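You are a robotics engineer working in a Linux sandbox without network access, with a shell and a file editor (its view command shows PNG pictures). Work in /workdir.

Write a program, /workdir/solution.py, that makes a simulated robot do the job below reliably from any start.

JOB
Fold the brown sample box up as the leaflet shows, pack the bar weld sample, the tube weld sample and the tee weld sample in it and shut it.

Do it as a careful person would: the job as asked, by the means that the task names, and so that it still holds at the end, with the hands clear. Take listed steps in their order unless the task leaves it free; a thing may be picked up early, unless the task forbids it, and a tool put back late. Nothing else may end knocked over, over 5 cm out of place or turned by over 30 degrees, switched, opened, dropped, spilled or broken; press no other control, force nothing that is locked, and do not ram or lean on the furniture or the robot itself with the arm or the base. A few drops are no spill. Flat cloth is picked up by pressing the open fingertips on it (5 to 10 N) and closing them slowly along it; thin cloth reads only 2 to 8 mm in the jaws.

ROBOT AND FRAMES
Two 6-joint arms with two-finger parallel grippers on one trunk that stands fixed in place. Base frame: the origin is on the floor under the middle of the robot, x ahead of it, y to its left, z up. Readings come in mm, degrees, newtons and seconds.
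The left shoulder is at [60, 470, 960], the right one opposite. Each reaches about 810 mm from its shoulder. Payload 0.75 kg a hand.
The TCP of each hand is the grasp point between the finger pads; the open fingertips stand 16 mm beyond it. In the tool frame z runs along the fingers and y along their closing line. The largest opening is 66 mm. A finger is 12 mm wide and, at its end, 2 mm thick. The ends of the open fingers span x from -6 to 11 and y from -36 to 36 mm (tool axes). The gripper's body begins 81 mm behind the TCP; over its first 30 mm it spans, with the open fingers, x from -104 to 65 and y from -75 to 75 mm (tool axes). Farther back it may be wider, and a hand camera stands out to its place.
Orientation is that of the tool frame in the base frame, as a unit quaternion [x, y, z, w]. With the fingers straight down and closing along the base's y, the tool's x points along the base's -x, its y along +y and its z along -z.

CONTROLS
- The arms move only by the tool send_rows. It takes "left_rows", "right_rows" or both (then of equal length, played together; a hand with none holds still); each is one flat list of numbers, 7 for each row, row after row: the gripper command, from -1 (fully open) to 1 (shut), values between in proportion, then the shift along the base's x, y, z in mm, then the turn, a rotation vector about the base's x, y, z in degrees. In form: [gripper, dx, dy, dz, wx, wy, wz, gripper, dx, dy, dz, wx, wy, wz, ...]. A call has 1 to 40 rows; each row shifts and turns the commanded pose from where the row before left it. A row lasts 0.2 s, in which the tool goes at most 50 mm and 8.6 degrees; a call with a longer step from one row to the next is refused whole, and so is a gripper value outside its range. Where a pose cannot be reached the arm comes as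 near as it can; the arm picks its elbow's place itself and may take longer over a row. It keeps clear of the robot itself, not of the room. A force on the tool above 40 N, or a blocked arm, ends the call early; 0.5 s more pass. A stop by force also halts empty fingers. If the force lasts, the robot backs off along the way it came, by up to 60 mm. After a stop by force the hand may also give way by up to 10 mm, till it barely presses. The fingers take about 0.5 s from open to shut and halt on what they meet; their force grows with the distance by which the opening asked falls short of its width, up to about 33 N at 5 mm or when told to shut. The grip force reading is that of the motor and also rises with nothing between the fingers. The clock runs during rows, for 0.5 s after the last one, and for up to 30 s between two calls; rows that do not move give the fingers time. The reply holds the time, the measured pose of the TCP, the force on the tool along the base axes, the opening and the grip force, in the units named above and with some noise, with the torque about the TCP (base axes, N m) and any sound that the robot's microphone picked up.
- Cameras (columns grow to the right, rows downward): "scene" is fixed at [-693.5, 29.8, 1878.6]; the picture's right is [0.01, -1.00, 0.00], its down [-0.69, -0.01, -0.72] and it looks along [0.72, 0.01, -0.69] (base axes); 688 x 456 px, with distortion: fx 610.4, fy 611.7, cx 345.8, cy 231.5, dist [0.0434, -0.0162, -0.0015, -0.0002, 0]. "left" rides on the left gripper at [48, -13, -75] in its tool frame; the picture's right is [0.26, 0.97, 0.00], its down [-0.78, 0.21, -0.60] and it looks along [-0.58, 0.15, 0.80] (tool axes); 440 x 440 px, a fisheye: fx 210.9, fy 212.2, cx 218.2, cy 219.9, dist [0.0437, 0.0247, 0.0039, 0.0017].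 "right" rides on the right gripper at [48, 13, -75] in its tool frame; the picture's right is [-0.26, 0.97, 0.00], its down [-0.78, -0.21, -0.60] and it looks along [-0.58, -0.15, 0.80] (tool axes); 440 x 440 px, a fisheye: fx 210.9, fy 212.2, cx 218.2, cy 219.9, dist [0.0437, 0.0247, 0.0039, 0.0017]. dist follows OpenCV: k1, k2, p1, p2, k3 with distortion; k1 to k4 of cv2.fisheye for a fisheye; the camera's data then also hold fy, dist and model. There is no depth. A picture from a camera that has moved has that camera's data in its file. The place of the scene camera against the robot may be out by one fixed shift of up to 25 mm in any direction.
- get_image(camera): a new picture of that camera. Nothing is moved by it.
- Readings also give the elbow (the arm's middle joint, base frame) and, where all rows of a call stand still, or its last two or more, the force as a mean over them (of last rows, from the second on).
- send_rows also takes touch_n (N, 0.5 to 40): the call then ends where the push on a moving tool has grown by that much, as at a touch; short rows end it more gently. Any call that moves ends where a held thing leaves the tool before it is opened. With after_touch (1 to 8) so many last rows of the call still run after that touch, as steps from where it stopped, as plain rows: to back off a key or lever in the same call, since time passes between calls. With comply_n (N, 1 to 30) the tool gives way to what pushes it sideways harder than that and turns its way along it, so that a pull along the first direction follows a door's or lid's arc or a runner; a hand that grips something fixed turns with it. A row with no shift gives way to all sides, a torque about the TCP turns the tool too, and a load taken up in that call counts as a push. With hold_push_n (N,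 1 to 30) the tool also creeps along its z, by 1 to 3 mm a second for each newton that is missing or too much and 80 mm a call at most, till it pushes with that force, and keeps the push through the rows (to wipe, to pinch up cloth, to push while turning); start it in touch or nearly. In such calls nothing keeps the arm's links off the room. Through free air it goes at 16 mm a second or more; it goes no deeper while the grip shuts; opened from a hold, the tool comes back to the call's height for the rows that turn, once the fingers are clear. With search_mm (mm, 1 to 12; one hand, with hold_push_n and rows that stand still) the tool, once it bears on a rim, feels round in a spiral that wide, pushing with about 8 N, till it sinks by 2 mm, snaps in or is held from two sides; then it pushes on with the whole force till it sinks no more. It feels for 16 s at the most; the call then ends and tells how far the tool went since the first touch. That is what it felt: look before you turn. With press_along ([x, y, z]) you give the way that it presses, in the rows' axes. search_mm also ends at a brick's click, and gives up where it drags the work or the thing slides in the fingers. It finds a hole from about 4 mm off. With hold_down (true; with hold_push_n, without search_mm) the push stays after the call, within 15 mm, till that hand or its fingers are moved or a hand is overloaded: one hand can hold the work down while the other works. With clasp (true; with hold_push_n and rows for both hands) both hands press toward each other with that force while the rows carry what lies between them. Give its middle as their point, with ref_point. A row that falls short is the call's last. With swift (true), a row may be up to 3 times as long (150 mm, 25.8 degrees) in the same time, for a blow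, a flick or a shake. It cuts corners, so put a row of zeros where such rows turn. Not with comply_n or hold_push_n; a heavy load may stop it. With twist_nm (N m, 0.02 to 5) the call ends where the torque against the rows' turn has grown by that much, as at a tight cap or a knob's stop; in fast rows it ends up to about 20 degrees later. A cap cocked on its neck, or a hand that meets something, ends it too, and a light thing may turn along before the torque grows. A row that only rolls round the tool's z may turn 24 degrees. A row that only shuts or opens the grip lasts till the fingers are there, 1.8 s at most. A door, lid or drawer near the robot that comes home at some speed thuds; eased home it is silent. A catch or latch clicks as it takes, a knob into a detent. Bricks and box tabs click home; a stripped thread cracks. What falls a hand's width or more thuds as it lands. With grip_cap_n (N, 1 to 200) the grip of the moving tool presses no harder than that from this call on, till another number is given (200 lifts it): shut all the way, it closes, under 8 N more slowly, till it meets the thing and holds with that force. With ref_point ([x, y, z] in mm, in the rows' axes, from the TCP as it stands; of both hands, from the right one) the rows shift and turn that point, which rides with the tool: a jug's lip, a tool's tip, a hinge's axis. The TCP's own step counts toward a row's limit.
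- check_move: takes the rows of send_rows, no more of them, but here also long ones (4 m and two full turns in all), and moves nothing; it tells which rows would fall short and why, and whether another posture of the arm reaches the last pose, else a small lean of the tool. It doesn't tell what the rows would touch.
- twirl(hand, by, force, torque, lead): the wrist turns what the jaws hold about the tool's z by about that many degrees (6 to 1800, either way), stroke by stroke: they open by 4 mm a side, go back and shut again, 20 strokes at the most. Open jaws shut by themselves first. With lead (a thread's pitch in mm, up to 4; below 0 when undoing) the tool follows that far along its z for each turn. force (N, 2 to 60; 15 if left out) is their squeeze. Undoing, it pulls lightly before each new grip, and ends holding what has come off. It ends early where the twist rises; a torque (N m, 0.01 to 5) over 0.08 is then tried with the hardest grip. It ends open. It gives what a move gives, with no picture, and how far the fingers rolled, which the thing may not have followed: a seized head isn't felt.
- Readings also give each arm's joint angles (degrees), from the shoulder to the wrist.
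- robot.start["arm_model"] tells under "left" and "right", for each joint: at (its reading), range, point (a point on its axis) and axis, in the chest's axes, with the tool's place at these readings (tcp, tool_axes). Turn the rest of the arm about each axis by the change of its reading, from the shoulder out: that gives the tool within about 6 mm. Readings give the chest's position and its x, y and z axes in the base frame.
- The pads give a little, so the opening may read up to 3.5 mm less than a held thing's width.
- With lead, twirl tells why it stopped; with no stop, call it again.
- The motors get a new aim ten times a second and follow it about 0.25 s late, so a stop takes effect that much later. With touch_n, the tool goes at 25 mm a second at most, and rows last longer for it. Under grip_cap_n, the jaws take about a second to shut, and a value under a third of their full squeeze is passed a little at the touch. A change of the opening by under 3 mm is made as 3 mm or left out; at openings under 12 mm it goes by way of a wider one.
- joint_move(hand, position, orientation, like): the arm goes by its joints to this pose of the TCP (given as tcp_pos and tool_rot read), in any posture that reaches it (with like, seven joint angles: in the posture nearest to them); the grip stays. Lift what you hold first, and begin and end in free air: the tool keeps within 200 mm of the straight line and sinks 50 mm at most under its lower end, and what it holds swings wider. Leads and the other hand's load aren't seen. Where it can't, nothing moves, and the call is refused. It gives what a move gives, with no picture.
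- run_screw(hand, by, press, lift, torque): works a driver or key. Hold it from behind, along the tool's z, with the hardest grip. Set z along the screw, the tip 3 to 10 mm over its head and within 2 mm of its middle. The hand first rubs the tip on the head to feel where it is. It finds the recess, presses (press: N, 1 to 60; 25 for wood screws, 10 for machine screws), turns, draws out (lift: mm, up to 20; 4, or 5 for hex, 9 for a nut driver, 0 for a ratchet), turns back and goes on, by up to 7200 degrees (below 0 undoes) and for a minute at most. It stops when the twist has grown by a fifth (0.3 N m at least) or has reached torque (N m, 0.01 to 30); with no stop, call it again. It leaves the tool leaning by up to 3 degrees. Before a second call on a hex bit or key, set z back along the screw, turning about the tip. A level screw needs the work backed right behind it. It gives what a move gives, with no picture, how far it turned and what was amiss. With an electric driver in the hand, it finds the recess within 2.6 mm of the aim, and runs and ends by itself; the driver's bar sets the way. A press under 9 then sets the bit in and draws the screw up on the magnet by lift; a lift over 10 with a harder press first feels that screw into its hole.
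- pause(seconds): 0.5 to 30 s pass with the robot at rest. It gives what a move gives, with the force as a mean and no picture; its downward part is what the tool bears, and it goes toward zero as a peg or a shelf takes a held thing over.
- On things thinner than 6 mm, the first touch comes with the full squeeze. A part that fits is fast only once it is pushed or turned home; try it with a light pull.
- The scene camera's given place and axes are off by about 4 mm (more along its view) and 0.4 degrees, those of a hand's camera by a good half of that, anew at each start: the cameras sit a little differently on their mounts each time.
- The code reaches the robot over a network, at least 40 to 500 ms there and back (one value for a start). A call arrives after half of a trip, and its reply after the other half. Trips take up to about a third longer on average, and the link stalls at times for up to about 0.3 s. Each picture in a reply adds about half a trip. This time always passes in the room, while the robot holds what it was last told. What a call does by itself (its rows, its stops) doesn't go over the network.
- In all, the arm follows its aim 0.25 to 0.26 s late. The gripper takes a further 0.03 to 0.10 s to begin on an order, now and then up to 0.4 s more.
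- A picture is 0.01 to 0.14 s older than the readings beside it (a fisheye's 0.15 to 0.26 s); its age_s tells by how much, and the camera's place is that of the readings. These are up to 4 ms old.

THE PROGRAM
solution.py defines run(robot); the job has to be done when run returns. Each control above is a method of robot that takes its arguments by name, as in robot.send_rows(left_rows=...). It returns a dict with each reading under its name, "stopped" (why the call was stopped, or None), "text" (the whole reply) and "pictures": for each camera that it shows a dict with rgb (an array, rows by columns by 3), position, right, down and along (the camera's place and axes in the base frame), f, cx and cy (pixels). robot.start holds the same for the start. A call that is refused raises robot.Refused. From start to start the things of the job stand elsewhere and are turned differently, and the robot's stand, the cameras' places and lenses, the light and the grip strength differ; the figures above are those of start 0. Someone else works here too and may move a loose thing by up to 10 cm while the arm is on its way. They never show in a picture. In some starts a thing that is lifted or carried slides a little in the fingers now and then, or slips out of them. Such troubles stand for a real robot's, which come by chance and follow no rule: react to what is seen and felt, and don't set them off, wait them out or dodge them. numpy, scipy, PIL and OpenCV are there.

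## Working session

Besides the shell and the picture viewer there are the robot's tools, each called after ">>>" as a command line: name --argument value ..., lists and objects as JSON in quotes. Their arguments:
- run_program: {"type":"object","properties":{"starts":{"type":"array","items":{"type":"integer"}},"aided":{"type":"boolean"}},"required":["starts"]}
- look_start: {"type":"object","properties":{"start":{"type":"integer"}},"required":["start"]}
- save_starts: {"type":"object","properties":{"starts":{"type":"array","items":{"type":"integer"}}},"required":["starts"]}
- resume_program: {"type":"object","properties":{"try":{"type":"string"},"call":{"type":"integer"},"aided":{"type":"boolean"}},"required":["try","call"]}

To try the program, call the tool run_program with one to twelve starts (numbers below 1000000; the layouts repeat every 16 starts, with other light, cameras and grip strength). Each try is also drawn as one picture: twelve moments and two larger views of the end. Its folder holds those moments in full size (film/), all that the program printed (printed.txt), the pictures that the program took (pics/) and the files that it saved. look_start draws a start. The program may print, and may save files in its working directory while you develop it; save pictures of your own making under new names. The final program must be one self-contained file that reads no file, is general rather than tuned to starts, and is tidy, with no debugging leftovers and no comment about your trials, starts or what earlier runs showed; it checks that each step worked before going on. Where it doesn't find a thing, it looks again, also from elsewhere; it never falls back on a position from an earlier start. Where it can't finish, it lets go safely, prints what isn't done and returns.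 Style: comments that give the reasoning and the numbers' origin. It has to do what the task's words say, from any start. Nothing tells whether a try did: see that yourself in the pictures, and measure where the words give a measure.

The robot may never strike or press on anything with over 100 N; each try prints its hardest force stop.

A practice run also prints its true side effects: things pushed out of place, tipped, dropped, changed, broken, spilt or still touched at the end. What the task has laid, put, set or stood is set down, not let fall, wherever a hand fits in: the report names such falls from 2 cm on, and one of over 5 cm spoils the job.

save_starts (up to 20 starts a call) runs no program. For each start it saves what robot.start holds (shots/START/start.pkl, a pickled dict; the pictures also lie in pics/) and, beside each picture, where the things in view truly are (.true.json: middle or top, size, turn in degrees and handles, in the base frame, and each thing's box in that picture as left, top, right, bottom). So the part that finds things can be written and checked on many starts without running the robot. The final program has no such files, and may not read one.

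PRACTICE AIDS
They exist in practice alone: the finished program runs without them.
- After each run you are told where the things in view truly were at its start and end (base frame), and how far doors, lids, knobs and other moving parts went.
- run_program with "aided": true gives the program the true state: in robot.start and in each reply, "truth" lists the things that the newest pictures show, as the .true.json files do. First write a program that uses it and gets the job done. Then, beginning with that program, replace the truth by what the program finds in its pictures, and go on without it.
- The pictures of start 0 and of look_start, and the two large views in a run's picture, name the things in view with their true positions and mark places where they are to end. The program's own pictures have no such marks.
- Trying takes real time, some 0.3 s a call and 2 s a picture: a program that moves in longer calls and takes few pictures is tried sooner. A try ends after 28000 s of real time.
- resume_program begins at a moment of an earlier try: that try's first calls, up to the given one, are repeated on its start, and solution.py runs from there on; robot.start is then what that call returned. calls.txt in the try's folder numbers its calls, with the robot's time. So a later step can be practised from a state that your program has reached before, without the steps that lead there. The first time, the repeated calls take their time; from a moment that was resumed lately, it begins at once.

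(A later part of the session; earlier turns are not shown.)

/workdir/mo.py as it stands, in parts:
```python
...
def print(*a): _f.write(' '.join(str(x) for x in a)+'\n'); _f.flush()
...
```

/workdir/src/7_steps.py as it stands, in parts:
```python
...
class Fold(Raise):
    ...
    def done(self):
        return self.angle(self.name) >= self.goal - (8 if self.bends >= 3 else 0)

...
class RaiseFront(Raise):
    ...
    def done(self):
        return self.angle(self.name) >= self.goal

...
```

>>> run_program --starts '[4,11,9,13]' --aided true

```text
start 4: the program ran to its end; ended at 816 s after 383 calls; force stops 1, the hardest at 40 N; side effects: none; picture: runs/056_start4/film.png
truly, at the start (base frame, mm): brown sample box middle [380.0, 250.0, 741.0], turned 71.0 degrees; bar weld sample middle [409.0, -130.0, 748.0], turned 116.0 degrees; brown sample box inside top [378.0, 250.0, 743.0], turned 71.0 degrees; tube weld sample middle [552.0, -5.0, 750.0], turned -60.0 degrees; tee weld sample middle [602.0, -158.0, 750.0], turned -4.0 degrees; brown sample box left side middle [343.0, 140.0, 741.0], turned to 0.0 degrees (shut 90.0, open 0.0); brown sample box back wall middle [280.0, 284.0, 741.0], turned to -0.0 degrees (shut 90.0, open 0.0); brown sample box front wall middle [480.0, 215.0, 741.0], turned to -0.0 degrees (shut 90.0, open 0.0); brown sample box left back ear middle [243.0, 174.0, 741.0], turned to 0.0 degrees (shut 90.0, open 0.0); brown sample box left front ear middle [444.0, 106.0, 741.0], turned to -0.0 degrees (shut 90.0, open 0.0); brown sample box wall top middle [506.0, 207.0, 741.0], turned to -0.0 degrees (shut 90.0, open 0.0); brown sample box right side middle [417.0, 359.0, 741.0], turned to 0.0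 degrees (shut 90.0, open 0.0); brown sample box inner wall middle [531.0, 198.0, 741.0], turned to 0.0 degrees (shut 90.0, open 0.0); brown sample box right back ear middle [318.0, 393.0, 741.0], turned to 0.0 degrees (shut 90.0, open 0.0); brown sample box right front ear middle [519.0, 324.0, 741.0], turned to -0.0 degrees (shut 90.0, open 0.0); brown sample box lid middle [185.0, 316.0, 741.0], turned to 0.0 degrees (shut 90.0, open 0.0)
truly, at the end (base frame, mm): brown sample box middle [340.0, 311.0, 741.0], turned -2.0 degrees; bar weld sample middle [409.0, -130.0, 748.0], turned 116.0 degrees; brown sample box inside top [340.0, 313.0, 743.0], turned -2.0 degrees; tube weld sample middle [552.0, -5.0, 750.0], turned -60.0 degrees; tee weld sample middle [602.0, -158.0, 750.0], turned -4.0 degrees; brown sample box left back ear middle [276.0, 394.0, 768.0], turned to 85.2 degrees (shut 90.0, open 0.0); brown sample box lid middle [347.0, 517.0, 741.0], turned to -0.0 degrees (shut 90.0, open 0.0); brown sample box left lid wing middle [241.0, 524.0, 742.0], turned to 0.2 degrees (shut 90.0, open 0.0); brown sample box lid flap middle [350.0, 613.0, 742.0], turned to 0.1 degrees (shut 90.0, open 0.0); brown sample box right back ear middle [409.0, 390.0, 768.0], turned to 84.4 degrees (shut 90.0, open 0.0); brown sample box back wall middle [343.0, 417.0, 741.0], turned to 0.0 degrees (shut 90.0, open 0.0); brown sample box right lid wing middle [452.0, 517.0, 742.0], turned to 0.2 degrees (shut 90.0, open 0.0); brown sample box left side middle [246.0, 314.0, 766.0], turned to 84.7 degrees (shut 90.0, open 0.0); brown sample box right side middle [433.0, 308.0, 766.0], turned to 85.1 degrees (shut 90.0, open 0.0); brown sample box left front ear middle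 [272.0, 232.0, 768.0], turned to 84.5 degrees (shut 90.0, open 0.0); brown sample box right front ear middle [402.0, 228.0, 768.0], turned to 84.5 degrees (shut 90.0, open 0.0)
truly, parts that move: brown sample box left side turns from 90 (shut) to 0 (open) degrees: 0 at the start, 0 to 144.6 on the way, 84.7 at the end; brown sample box back wall turns from 90 (shut) to 0 (open) degrees: -0 at the start, -0.7 to 0.2 on the way, 0 at the end; brown sample box front wall turns from 90 (shut) to 0 (open) degrees: -0 at the start, -1.2 to 1.4 on the way, 0 at the end; brown sample box left back ear turns from 90 (shut) to 0 (open) degrees: 0 at the start, -18.8 to 148.6 on the way, 85.2 at the end; brown sample box left front ear turns from 90 (shut) to 0 (open) degrees: -0 at the start, -18.5 to 147.4 on the way, 84.5 at the end; brown sample box wall top turns from 90 (shut) to 0 (open) degrees: -0 at the start, -2.3 to 12.8 on the way, -0.3 at the end; brown sample box right side turns from 90 (shut) to 0 (open) degrees: 0 at the start, 0 to 145.9 on the way, 85.1 at the end; brown sample box inner wall turns from 90 (shut) to 0 (open) degrees: 0 at the start, 0 to 131 on the way, 60.4 at the end
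To turn in the right back ear: stopped in row 3 (right hand): the force on the tool passed its limit at 40 N (the readings are from after the stop); the commanded pose is now the measured one; looking again.
Stopped: it did not work in 10 tries. Not done: fold up the front wall; roll the inner wall over and latch it; fold up the left wing; fold up the right wing; fold up the flap; fold up the back wall; pack the three weld samples; shut the lid.

start 11: the program ran to its end; ended at 1118 s after 528 calls; force stops 1, the hardest at 40 N; side effects: none; picture: runs/056_start11/film.png
truly, at the start (base frame, mm): brown sample box middle [302.0, 171.0, 741.0], turned 51.0 degrees; bar weld sample middle [596.0, -97.0, 748.0], turned 4.0 degrees; brown sample box inside top [300.0, 172.0, 743.0], turned 51.0 degrees; tube weld sample middle [395.0, -86.0, 750.0], turned -46.0 degrees; tee weld sample middle [481.0, -150.0, 750.0], turned -67.0 degrees; brown sample box front wall middle [385.0, 105.0, 741.0], turned to -0.0 degrees (shut 90.0, open 0.0); brown sample box right front ear middle [458.0, 195.0, 741.0], turned to -0.0 degrees (shut 90.0, open 0.0); brown sample box wall top middle [406.0, 88.0, 741.0], turned to -0.0 degrees (shut 90.0, open 0.0); brown sample box right side middle [374.0, 262.0, 741.0], turned to 0.0 degrees (shut 90.0, open 0.0); brown sample box inner wall middle [427.0, 71.0, 741.0], turned to 0.0 degrees (shut 90.0, open 0.0); brown sample box left front ear middle [314.0, 14.0, 741.0], turned to -0.0 degrees (shut 90.0, open 0.0); brown sample box back wall middle [219.0, 237.0, 741.0], turned to -0.0 degrees (shut 90.0, open 0.0); brown sample box left side middle [230.0, 81.0, 741.0], turned to 0.0 degrees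 (shut 90.0, open 0.0); brown sample box right back ear middle [291.0, 327.0, 741.0], turned to 0.0 degrees (shut 90.0, open 0.0); brown sample box left back ear middle [148.0, 146.0, 741.0], turned to 0.0 degrees (shut 90.0, open 0.0); brown sample box lid middle [140.0, 300.0, 741.0], turned to 0.0 degrees (shut 90.0, open 0.0)
truly, at the end (base frame, mm): brown sample box middle [444.0, 94.0, 742.0], turned 24.0 degrees; bar weld sample middle [596.0, -97.0, 748.0], turned 4.0 degrees; brown sample box inside top [443.0, 96.0, 743.0], turned 24.0 degrees; tube weld sample middle [395.0, -86.0, 750.0], turned -46.0 degrees; tee weld sample middle [481.0, -150.0, 750.0], turned -67.0 degrees; brown sample box lid flap middle [327.0, 360.0, 759.0], turned to 66.1 degrees (shut 90.0, open 0.0); brown sample box right lid wing middle [441.0, 322.0, 760.0], turned to 85.0 degrees (shut 90.0, open 0.0); brown sample box left lid wing middle [279.0, 250.0, 760.0], turned to 84.3 degrees (shut 90.0, open 0.0); brown sample box lid middle [361.0, 283.0, 741.0], turned to 0.0 degrees (shut 90.0, open 0.0)
truly, parts that move: brown sample box front wall turns from 90 (shut) to 0 (open) degrees: -0 at the start, -2.6 to 90.6 on the way, 89.4 at the end; brown sample box right front ear turns from 90 (shut) to 0 (open) degrees: -0 at the start, -25.1 to 146.5 on the way, 89.6 at the end; brown sample box wall top turns from 90 (shut) to 0 (open) degrees: -0 at the start, -0.6 to 89.8 on the way, 88.6 at the end; brown sample box right side turns from 90 (shut) to 0 (open) degrees: 0 at the start, 0 to 147.1 on the way, 89.3 at the end; brown sample box inner wall turns from 90 (shut) to 0 (open) degrees: 0 at the start, 0 to 137.4 on the way, 90.6 at the end; brown sample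 box left front ear turns from 90 (shut) to 0 (open) degrees: -0 at the start, -13 to 148.2 on the way, 89.6 at the end; brown sample box back wall turns from 90 (shut) to 0 (open) degrees: -0 at the start, -1.4 to 0.5 on the way, -0 at the end; brown sample box left side turns from 90 (shut) to 0 (open) degrees: 0 at the start, 0 to 142.4 on the way, 89.1 at the end
To turn in the left back ear: stopped in row 3 (left hand): the force on the tool passed its limit at 40 N (the readings are from after the stop); the commanded pose is now the measured one; looking again.
To turn in the left back ear: the jaws did not get the left back ear; looking again.
To fold up the flap: the box is not where it was seen; looking again.
To fold up the flap: the box is not where it was seen; looking again.
To fold up the flap: the box is not where it was seen; looking again.
To fold up the flap: the box is not where it was seen; looking again.
To fold up the flap: the box is not where it was seen; looking again.
To fold up the flap: the box is not where it was seen; looking again.
To fold up the flap: the box is not where it was seen; looking again.
To fold up the flap: the box is not where it was seen; looking again.
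Stopped: it did not work in 10 tries. Not done: fold up the flap; fold up the back wall; pack the three weld samples; shut the lid.

start 9: the program ran to its end; ended at 740 s after 332 calls; force stops 0; side effects: none; picture: runs/056_start9/film.png
truly, at the start (base frame, mm): brown sample box middle [430.0, 42.0, 741.0], turned 2.0 degrees; bar weld sample middle [401.0, -226.0, 748.0], turned -79.0 degrees; brown sample box inside top [430.0, 43.0, 743.0], turned 2.0 degrees; tube weld sample middle [325.0, -355.0, 750.0], turned 122.0 degrees; tee weld sample middle [524.0, -385.0, 750.0], turned 137.0 degrees; brown sample box left side middle [314.0, 37.0, 741.0], turned to 0.0 degrees (shut 90.0, open 0.0); brown sample box left front ear middle [318.0, -70.0, 741.0], turned to -0.0 degrees (shut 90.0, open 0.0); brown sample box left back ear middle [311.0, 142.0, 741.0], turned to 0.0 degrees (shut 90.0, open 0.0); brown sample box front wall middle [434.0, -64.0, 741.0], turned to -0.0 degrees (shut 90.0, open 0.0); brown sample box wall top middle [435.0, -92.0, 741.0], turned to -0.0 degrees (shut 90.0, open 0.0); brown sample box back wall middle [426.0, 147.0, 741.0], turned to -0.0 degrees (shut 90.0, open 0.0); brown sample box inner wall middle [436.0, -118.0, 741.0], turned to 0.0 degrees (shut 90.0, open 0.0); brown sample box left lid wing middle [317.0, 247.0, 741.0], turned to 0.0 degrees (shut 90.0, open 0.0); brown sample box right side middle [545.0, 46.0, 741.0], turned to 0.0 degrees (shut 90.0, open 0.0); brown sample box right front ear middle [549.0, -62.0, 741.0], turned to -0.0 degrees (shut 90.0, open 0.0); brown sample box lid middle [422.0, 248.0, 741.0], turned to 0.0 degrees (shut 90.0, open 0.0)
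truly, at the end (base frame, mm): brown sample box middle [400.0, 361.0, 741.0], turned -17.0 degrees; bar weld sample middle [401.0, -226.0, 748.0], turned -79.0 degrees; brown sample box inside top [400.0, 362.0, 743.0], turned -17.0 degrees; tube weld sample middle [325.0, -355.0, 750.0], turned 122.0 degrees; tee weld sample middle [524.0, -385.0, 750.0], turned 137.0 degrees; brown sample box left back ear middle [352.0, 459.0, 773.0], turned to 85.5 degrees (shut 90.0, open 0.0); brown sample box left side middle [304.0, 390.0, 764.0], turned to 70.1 degrees (shut 90.0, open 0.0); brown sample box left lid wing middle [360.0, 592.0, 742.0], turned to 0.4 degrees (shut 90.0, open 0.0); brown sample box back wall middle [431.0, 462.0, 741.0], turned to -0.0 degrees (shut 90.0, open 0.0); brown sample box lid middle [460.0, 558.0, 741.0], turned to 0.0 degrees (shut 90.0, open 0.0); brown sample box left front ear middle [307.0, 305.0, 774.0], turned to 85.4 degrees (shut 90.0, open 0.0); brown sample box right back ear middle [494.0, 416.0, 773.0], turned to 85.0 degrees (shut 90.0, open 0.0); brown sample box inner wall middle [372.0, 268.0, 806.0], turned to 70.8 degrees (shut 90.0, open 0.0); brown sample box lid flap middle [488.0, 650.0, 742.0], turned to 0.2 degrees (shut 90.0, open 0.0); brown sample box wall top middle [368.0, 256.0, 785.0], turned to 1.4 degrees (shut 90.0, open 0.0); brown sample box front wall middle [372.0, 270.0, 762.0], turned to 56.7 degrees (shut 90.0, open 0.0)
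truly, parts that move: brown sample box left side turns from 90 (shut) to 0 (open) degrees: 0 at the start, 0 to 147.4 on the way, 70.1 at the end; brown sample box left front ear turns from 90 (shut) to 0 (open) degrees: -0 at the start, -26 to 147.2 on the way, 85.4 at the end; brown sample box left back ear turns from 90 (shut) to 0 (open) degrees: 0 at the start, -26.4 to 148.6 on the way, 85.5 at the end; brown sample box front wall turns from 90 (shut) to 0 (open) degrees: -0 at the start, -3.2 to 100.6 on the way, 56.7 at the end; brown sample box wall top turns from 90 (shut) to 0 (open) degrees: -0 at the start, -1.7 to 11.4 on the way, 1.4 at the end; brown sample box back wall turns from 90 (shut) to 0 (open) degrees: -0 at the start, -0.7 to 0.4 on the way, -0 at the end; brown sample box inner wall turns from 90 (shut) to 0 (open) degrees: 0 at the start, 0 to 148.3 on the way, 70.8 at the end; brown sample box left lid wing turns from 90 (shut) to 0 (open) degrees: 0 at the start, 0 to 0.6 on the way, 0.4 at the end
To roll the inner wall over and latch it: the box is not where it was seen; looking again.
To roll the inner wall over and latch it: the box is not where it was seen; looking again.
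To roll the inner wall over and latch it: the box is not where it was seen; looking again.
To roll the inner wall over and latch it: the box is not where it was seen; looking again.
Stopped: it did not work in 4 tries. Not done: roll the inner wall over and latch it; fold up the left wing; fold up the right wing; fold up the flap; fold up the back wall; pack the three weld samples; shut the lid.

start 13: the program ran to its end; ended at 672 s after 361 calls; force stops 0; side effects: none; picture: runs/056_start13/film.png
truly, at the start (base frame, mm): brown sample box middle [397.0, -6.0, 741.0], turned -5.0 degrees; bar weld sample middle [304.0, -328.0, 748.0], turned 88.0 degrees; brown sample box inside top [397.0, -5.0, 743.0], turned -5.0 degrees; tube weld sample middle [341.0, -233.0, 750.0], turned 131.0 degrees; tee weld sample middle [527.0, -316.0, 750.0], turned -174.0 degrees; brown sample box left side middle [282.0, 4.0, 741.0], turned to 0.0 degrees (shut 90.0, open 0.0); brown sample box left back ear middle [291.0, 108.0, 741.0], turned to 0.0 degrees (shut 90.0, open 0.0); brown sample box left front ear middle [273.0, -104.0, 741.0], turned to -0.0 degrees (shut 90.0, open 0.0); brown sample box back wall middle [406.0, 99.0, 741.0], turned to -0.0 degrees (shut 90.0, open 0.0); brown sample box front wall middle [388.0, -112.0, 741.0], turned to -0.0 degrees (shut 90.0, open 0.0); brown sample box wall top middle [386.0, -139.0, 741.0], turned to -0.0 degrees (shut 90.0, open 0.0); brown sample box inner wall middle [384.0, -166.0, 741.0], turned to 0.0 degrees (shut 90.0, open 0.0); brown sample box left lid wing middle [310.0, 211.0, 741.0], turned to 0.0 degrees (shut 90.0, open 0.0); brown sample box right side middle [512.0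, -16.0, 741.0], turned to 0.0 degrees (shut 90.0, open 0.0); brown sample box lid middle [414.0, 199.0, 741.0], turned to 0.0 degrees (shut 90.0, open 0.0); brown sample box right back ear middle [521.0, 89.0, 741.0], turned to 0.0 degrees (shut 90.0, open 0.0)
truly, at the end (base frame, mm): brown sample box middle [340.0, 252.0, 742.0], turned -9.0 degrees; bar weld sample middle [304.0, -328.0, 748.0], turned 88.0 degrees; brown sample box inside top [340.0, 254.0, 743.0], turned -9.0 degrees; tube weld sample middle [341.0, -233.0, 750.0], turned 131.0 degrees; tee weld sample middle [527.0, -316.0, 750.0], turned -174.0 degrees; brown sample box left lid wing middle [268.0, 475.0, 742.0], turned to 0.4 degrees (shut 90.0, open 0.0); brown sample box lid flap middle [387.0, 551.0, 742.0], turned to 0.2 degrees (shut 90.0, open 0.0); brown sample box lid middle [372.0, 456.0, 741.0], turned to 0.0 degrees (shut 90.0, open 0.0); brown sample box left back ear middle [286.0, 342.0, 767.0], turned to 84.7 degrees (shut 90.0, open 0.0); brown sample box back wall middle [356.0, 357.0, 742.0], turned to -0.0 degrees (shut 90.0, open 0.0); brown sample box right back ear middle [419.0, 321.0, 768.0], turned to 84.3 degrees (shut 90.0, open 0.0); brown sample box right lid wing middle [476.0, 442.0, 742.0], turned to 0.3 degrees (shut 90.0, open 0.0); brown sample box left side middle [247.0, 267.0, 766.0], turned to 85.6 degrees (shut 90.0, open 0.0); brown sample box right side middle [432.0, 237.0, 766.0], turned to 84.0 degrees (shut 90.0, open 0.0)
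truly, parts that move: brown sample box left side turns from 90 (shut) to 0 (open) degrees: 0 at the start, 0 to 147.4 on the way, 85.6 at the end; brown sample box left back ear turns from 90 (shut) to 0 (open) degrees: 0 at the start, -26.1 to 148.5 on the way, 84.7 at the end; brown sample box left front ear turns from 90 (shut) to 0 (open) degrees: -0 at the start, -25.7 to 147.9 on the way, 84.6 at the end; brown sample box back wall turns from 90 (shut) to 0 (open) degrees: -0 at the start, -0.5 to 0.3 on the way, -0 at the end; brown sample box front wall turns from 90 (shut) to 0 (open) degrees: -0 at the start, -1.7 to 1.1 on the way, 0.1 at the end; brown sample box wall top turns from 90 (shut) to 0 (open) degrees: -0 at the start, -2.3 to 12.9 on the way, 1.6 at the end; brown sample box inner wall turns from 90 (shut) to 0 (open) degrees: 0 at the start, 0 to 127.3 on the way, 19.9 at the end; brown sample box left lid wing turns from 90 (shut) to 0 (open) degrees: 0 at the start, 0 to 0.6 on the way, 0.4 at the end
Stopped: it did not work in 10 tries. Not done: fold up the front wall; roll the inner wall over and latch it; fold up the left wing; fold up the right wing; fold up the flap; fold up the back wall; pack the three weld samples; shut the lid.
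```

```bash
cd /workdir && cat > s <<'E'
#!/usr/bin/env python3
"""compact summary of runs: ./s 056"""
import sys,glob,re
for d in sorted(glob.glob(f'/workdir/runs/{sys.argv[1]}*/out.txt')):
    out=[]; cur=''; print('==',d.split('/')[-2])
    for l in open(d):
        l=l.rstrip()
        m=re.match(r'\[(\d+)\] (\d+)s (\S+)#(\d+)',l)
        if m: out.append(cur); cur=f'[{m[1]}]{m[3]}'; name=m[3]; res=''; continue
        if l.startswith('survey'): cur=' '.join(l.split()[:6]); name=''; continue
        if l.startswith('  move'): cur+=' m'; continue
        if l.startswith('  unexpl'): cur+='?'; continue
        if l.startswith('  look'):
            k=re.findall(r'(\w+)=(-?\d+)(?:\(([-+]\d+)\))?',l); keep={'Latch':('fw','wt','iw'),'BendBack':('bw',),'Shut':('bw','lid'),'Pack':()}.get(name,(name,))
            s=' '.join((f'{a}=' if a!=name else '')+b+(f'({c})' if c and abs(int(c))>4 else '') for a,b,c in k if a in keep or (c and abs(int(c))>10))
            cur=re.sub(r' >[^!]*?(?= m|$)','',cur) if cur.endswith(' m') else cur
            cur+=' >'+s; continue
        if 'heard' in l: cur+=' '+l.split('heard: ')[1][:14]; continue
        if l.startswith('!'): cur+=' !'+re.sub(r'\(the readings.*|; looking again|To [^:]*: |Not done.*|the force on the tool passed its limit','',l[2:])[:90]; continue
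        if re.match(r'  \d+ stopped',l): continue
        out.append(cur); cur=l[:400]
    print(' '.join(out+[cur]))
E
chmod +x s; ./s 056
```

```text
== 056_start11
survey 36 @302,171,51 e-1,-3,-1 ls=0(-0) h739.4 [36]ls m >0 >17 [58]ls >84 [71]rs >25 [84]rs m >25 >86 [108]lbe >87(-84) [126]lbe !132 stopped in row 3 (left hand):  at 40 N  >87(-84) [136]lbe !149 the jaws did not get the left back ear. >86 [155]rbe m >-10 >86 [183]lfe >86 [203]rfe >85 [223]iw >12 [237]iw >34 [252]iw m >34 >78(+5) [278]fw >-0 [290]fw >20 [305]fw >37 [320]Latch m >fw=37 wt=6 iw=81 click, click >fw=89 wt=89(+11) iw=90 ls=89(-13) [368]lw m >0 >26 [395]lw >84 [410]rw >25 [424]rw >85 [439]flap m >0 >24 [465]flap >66(-45) [479]flap !481 the box is not where it was seen. >66(-46) [485]flap !487 the box is not where it was seen. >66(-47) [491]flap !493 the box is not where it was seen. >66(-47) [497]flap !499 the box is not where it was seen. >66(-47) [503]flap !505 the box is not where it was seen. >66(-47) [509]flap !511 the box is not where it was seen. >66(-47) [515]flap !517 the box is not where it was seen. >66(-47) [521]flap !523 the box is not where it was seen. >66(-47) !527 Stopped: it did not work in 10 tries.  end 528 1117s cpu23 fw=89 rfe=90 wt=89 rs=89 iw=91 lfe=90 bw=-0 ls=89 rbe=84 lbe=85 lid=0 rw=85 lw=84 flap=66
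== 056_start13
survey 35 @397,-6,-5 e-1,-2,-0 ls=0(-0) h741.5 [35]ls m >0 >25 [58]ls >86 [73]rs m >1 >26 [95]rs >84 [110]lbe >86 [128]rbe >85 [146]lfe m >-9 >86 [176]rfe m >-3 >83 [208]iw >21 [224]iw >74 [239]fw >-1 [249]fw >-1 [261]fw >0 wt=2(-16) iw=30(+33) [274]fw >-0 wt=1(-20) iw=22(+35) [286]fw >0 wt=2(-26) iw=21(+30) [299]fw >0 wt=2(-28) iw=20(+25) [310]fw >0(+5) wt=2(-28) iw=20(+23) [321]fw >0(+5) wt=2(-28) iw=20(+21) [334]fw >0(+5) wt=2(-27) iw=20(+20) [347]fw >0(+5) wt=2(-27) iw=20(+19) !360 Stopped: it did not work in 10 tries.  end 361 672s cpu18 ls=86 lbe=85 lfe=85 bw=-0 fw=0 wt=2 iw=20 lw=0 rs=84 lid=0 rbe=84 rw=0 flap=0 rfe=83
== 056_start4
survey 35 @380,250,71 e3,2,0 ls=0(-0) h741.8 [35]ls >20 [48]ls >85 [61]rs >26 [74]rs m >26 >85 [100]lbe m >-6 >86 [131]rbe m >-8 !148 stopped in row 3 (right hand):  at 40 N  >-8 [152]rbe >86 [173]lfe >86 [193]rfe m >-7 >86 [225]iw >22 [243]iw >77 [256]fw >-0 [269]fw >-0 [282]fw >-0 [294]fw >-1 wt=-1(-13) iw=60(+11) [307]fw >0 wt=0(-16) iw=61(+14) [320]fw >-0 wt=-1(-18) iw=60(+16) [332]fw >-0 wt=-1(-22) iw=60(+18) [345]fw >0 wt=0(-25) iw=61(+21) [358]fw >0 wt=0(-27) iw=61(+23) [371]fw >0 wt=-0(-29) iw=60(+24) !382 Stopped: it did not work in 10 tries.  end 383 816s cpu16 ls=85 bw=0 fw=0 lbe=85 lfe=84 wt=-0 rs=85 iw=60 rbe=84 rfe=84 lid=-0 lw=0 rw=0 flap=0
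== 056_start9
survey 35 @430,42,2 e-4,-2,-0 ls=0(-0) h741.1 [35]ls m >0 >24 [62]ls >86 [76]rs m >0 >26 [101]rs >86 [115]lbe m >-10 >86(+17) [144]rbe >lbe=86(+17) 86(+23) [163]lfe >85(+21) lbe=86(+16) rbe=86(+23) [182]rfe m >lfe=85(+21) lbe=86(+16) -8 rbe=86(+23) >lfe=85(+21) lbe=86(+16) 81(+10) rbe=86(+24) [212]iw >lfe=85(+20) lbe=86(+16) 23 rbe=86(+24) [226]iw >lfe=85(+19) lbe=86(+16) 84 rbe=86(+20) [240]fw >lfe=85(+20) lbe=86(+16) -0 rbe=86(+21) [253]fw >lfe=85(+20) lbe=86(+17) 6 rbe=85(+20) [266]fw >lfe=85(+21) lbe=86(+17) 28 rbe=85(+21) [280]fw?? >ls=70(+16) lfe=85(+21) lbe=86(+17) 57(-5) rs=71(+12) rbe=85(+21) [297]Latch m !299 the box is not where it was seen.?? >ls=70(+16) lfe=85(+21) lbe=86(+17) fw=57 wt=1 iw=71(+8) rs=71(+11) rbe=85(+21) [305]Latch m !307 the box is not where it was seen.?? >ls=70(+16) lfe=85(+21) lbe=86(+17) fw=57 wt=1 iw=71(+7) rs=71(+11) rbe=85(+21) [313]Latch m !315 the box is not where it was seen.?? >ls=70(+16) lfe=85(+20) lbe=86(+17) fw=57 wt=1 iw=71(+7) rbe=85(+21) [321]Latch m !323 the box is not where it was seen.?? >ls=70(+16) lfe=85(+20) lbe=86(+17) fw=57 wt=1 iw=71(+6) rbe=85(+21) !329 Stopped: it did not work in 4 tries.  end 332 740s cpu30 ls=70 lfe=85 lbe=86 fw=57 wt=1 bw=-0 iw=71 lw=0 rs=71 rfe=83 lid=0 rbe=85 flap=0 rw=0
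```

```bash
cd /workdir; ls; wc -l src/*
```

```text
__pycache__
an1.py
an2.py
an3.py
an4.py
build.sh
cfg.txt
dev.py
dv.py
ed.py
exp.py
fake.py
fk.py
hc.py
hue.py
kin.py
lib.py
maps
maps.py
mo.py
o
old
ops.py
pics
pv.py
runs
s
sb.py
sheet.py
shots
sol.py
solution.py
src
start0
stub.py
tv.py
tv2.py
tv3.py
v
  141 src/1_geometry.py
  191 src/2_arm.py
  141 src/3_box.py
  304 src/4_vision.py
  165 src/5_bench.py
  167 src/6_planner.py
  666 src/7_steps.py
  279 src/8_job.py
 2054 total
```

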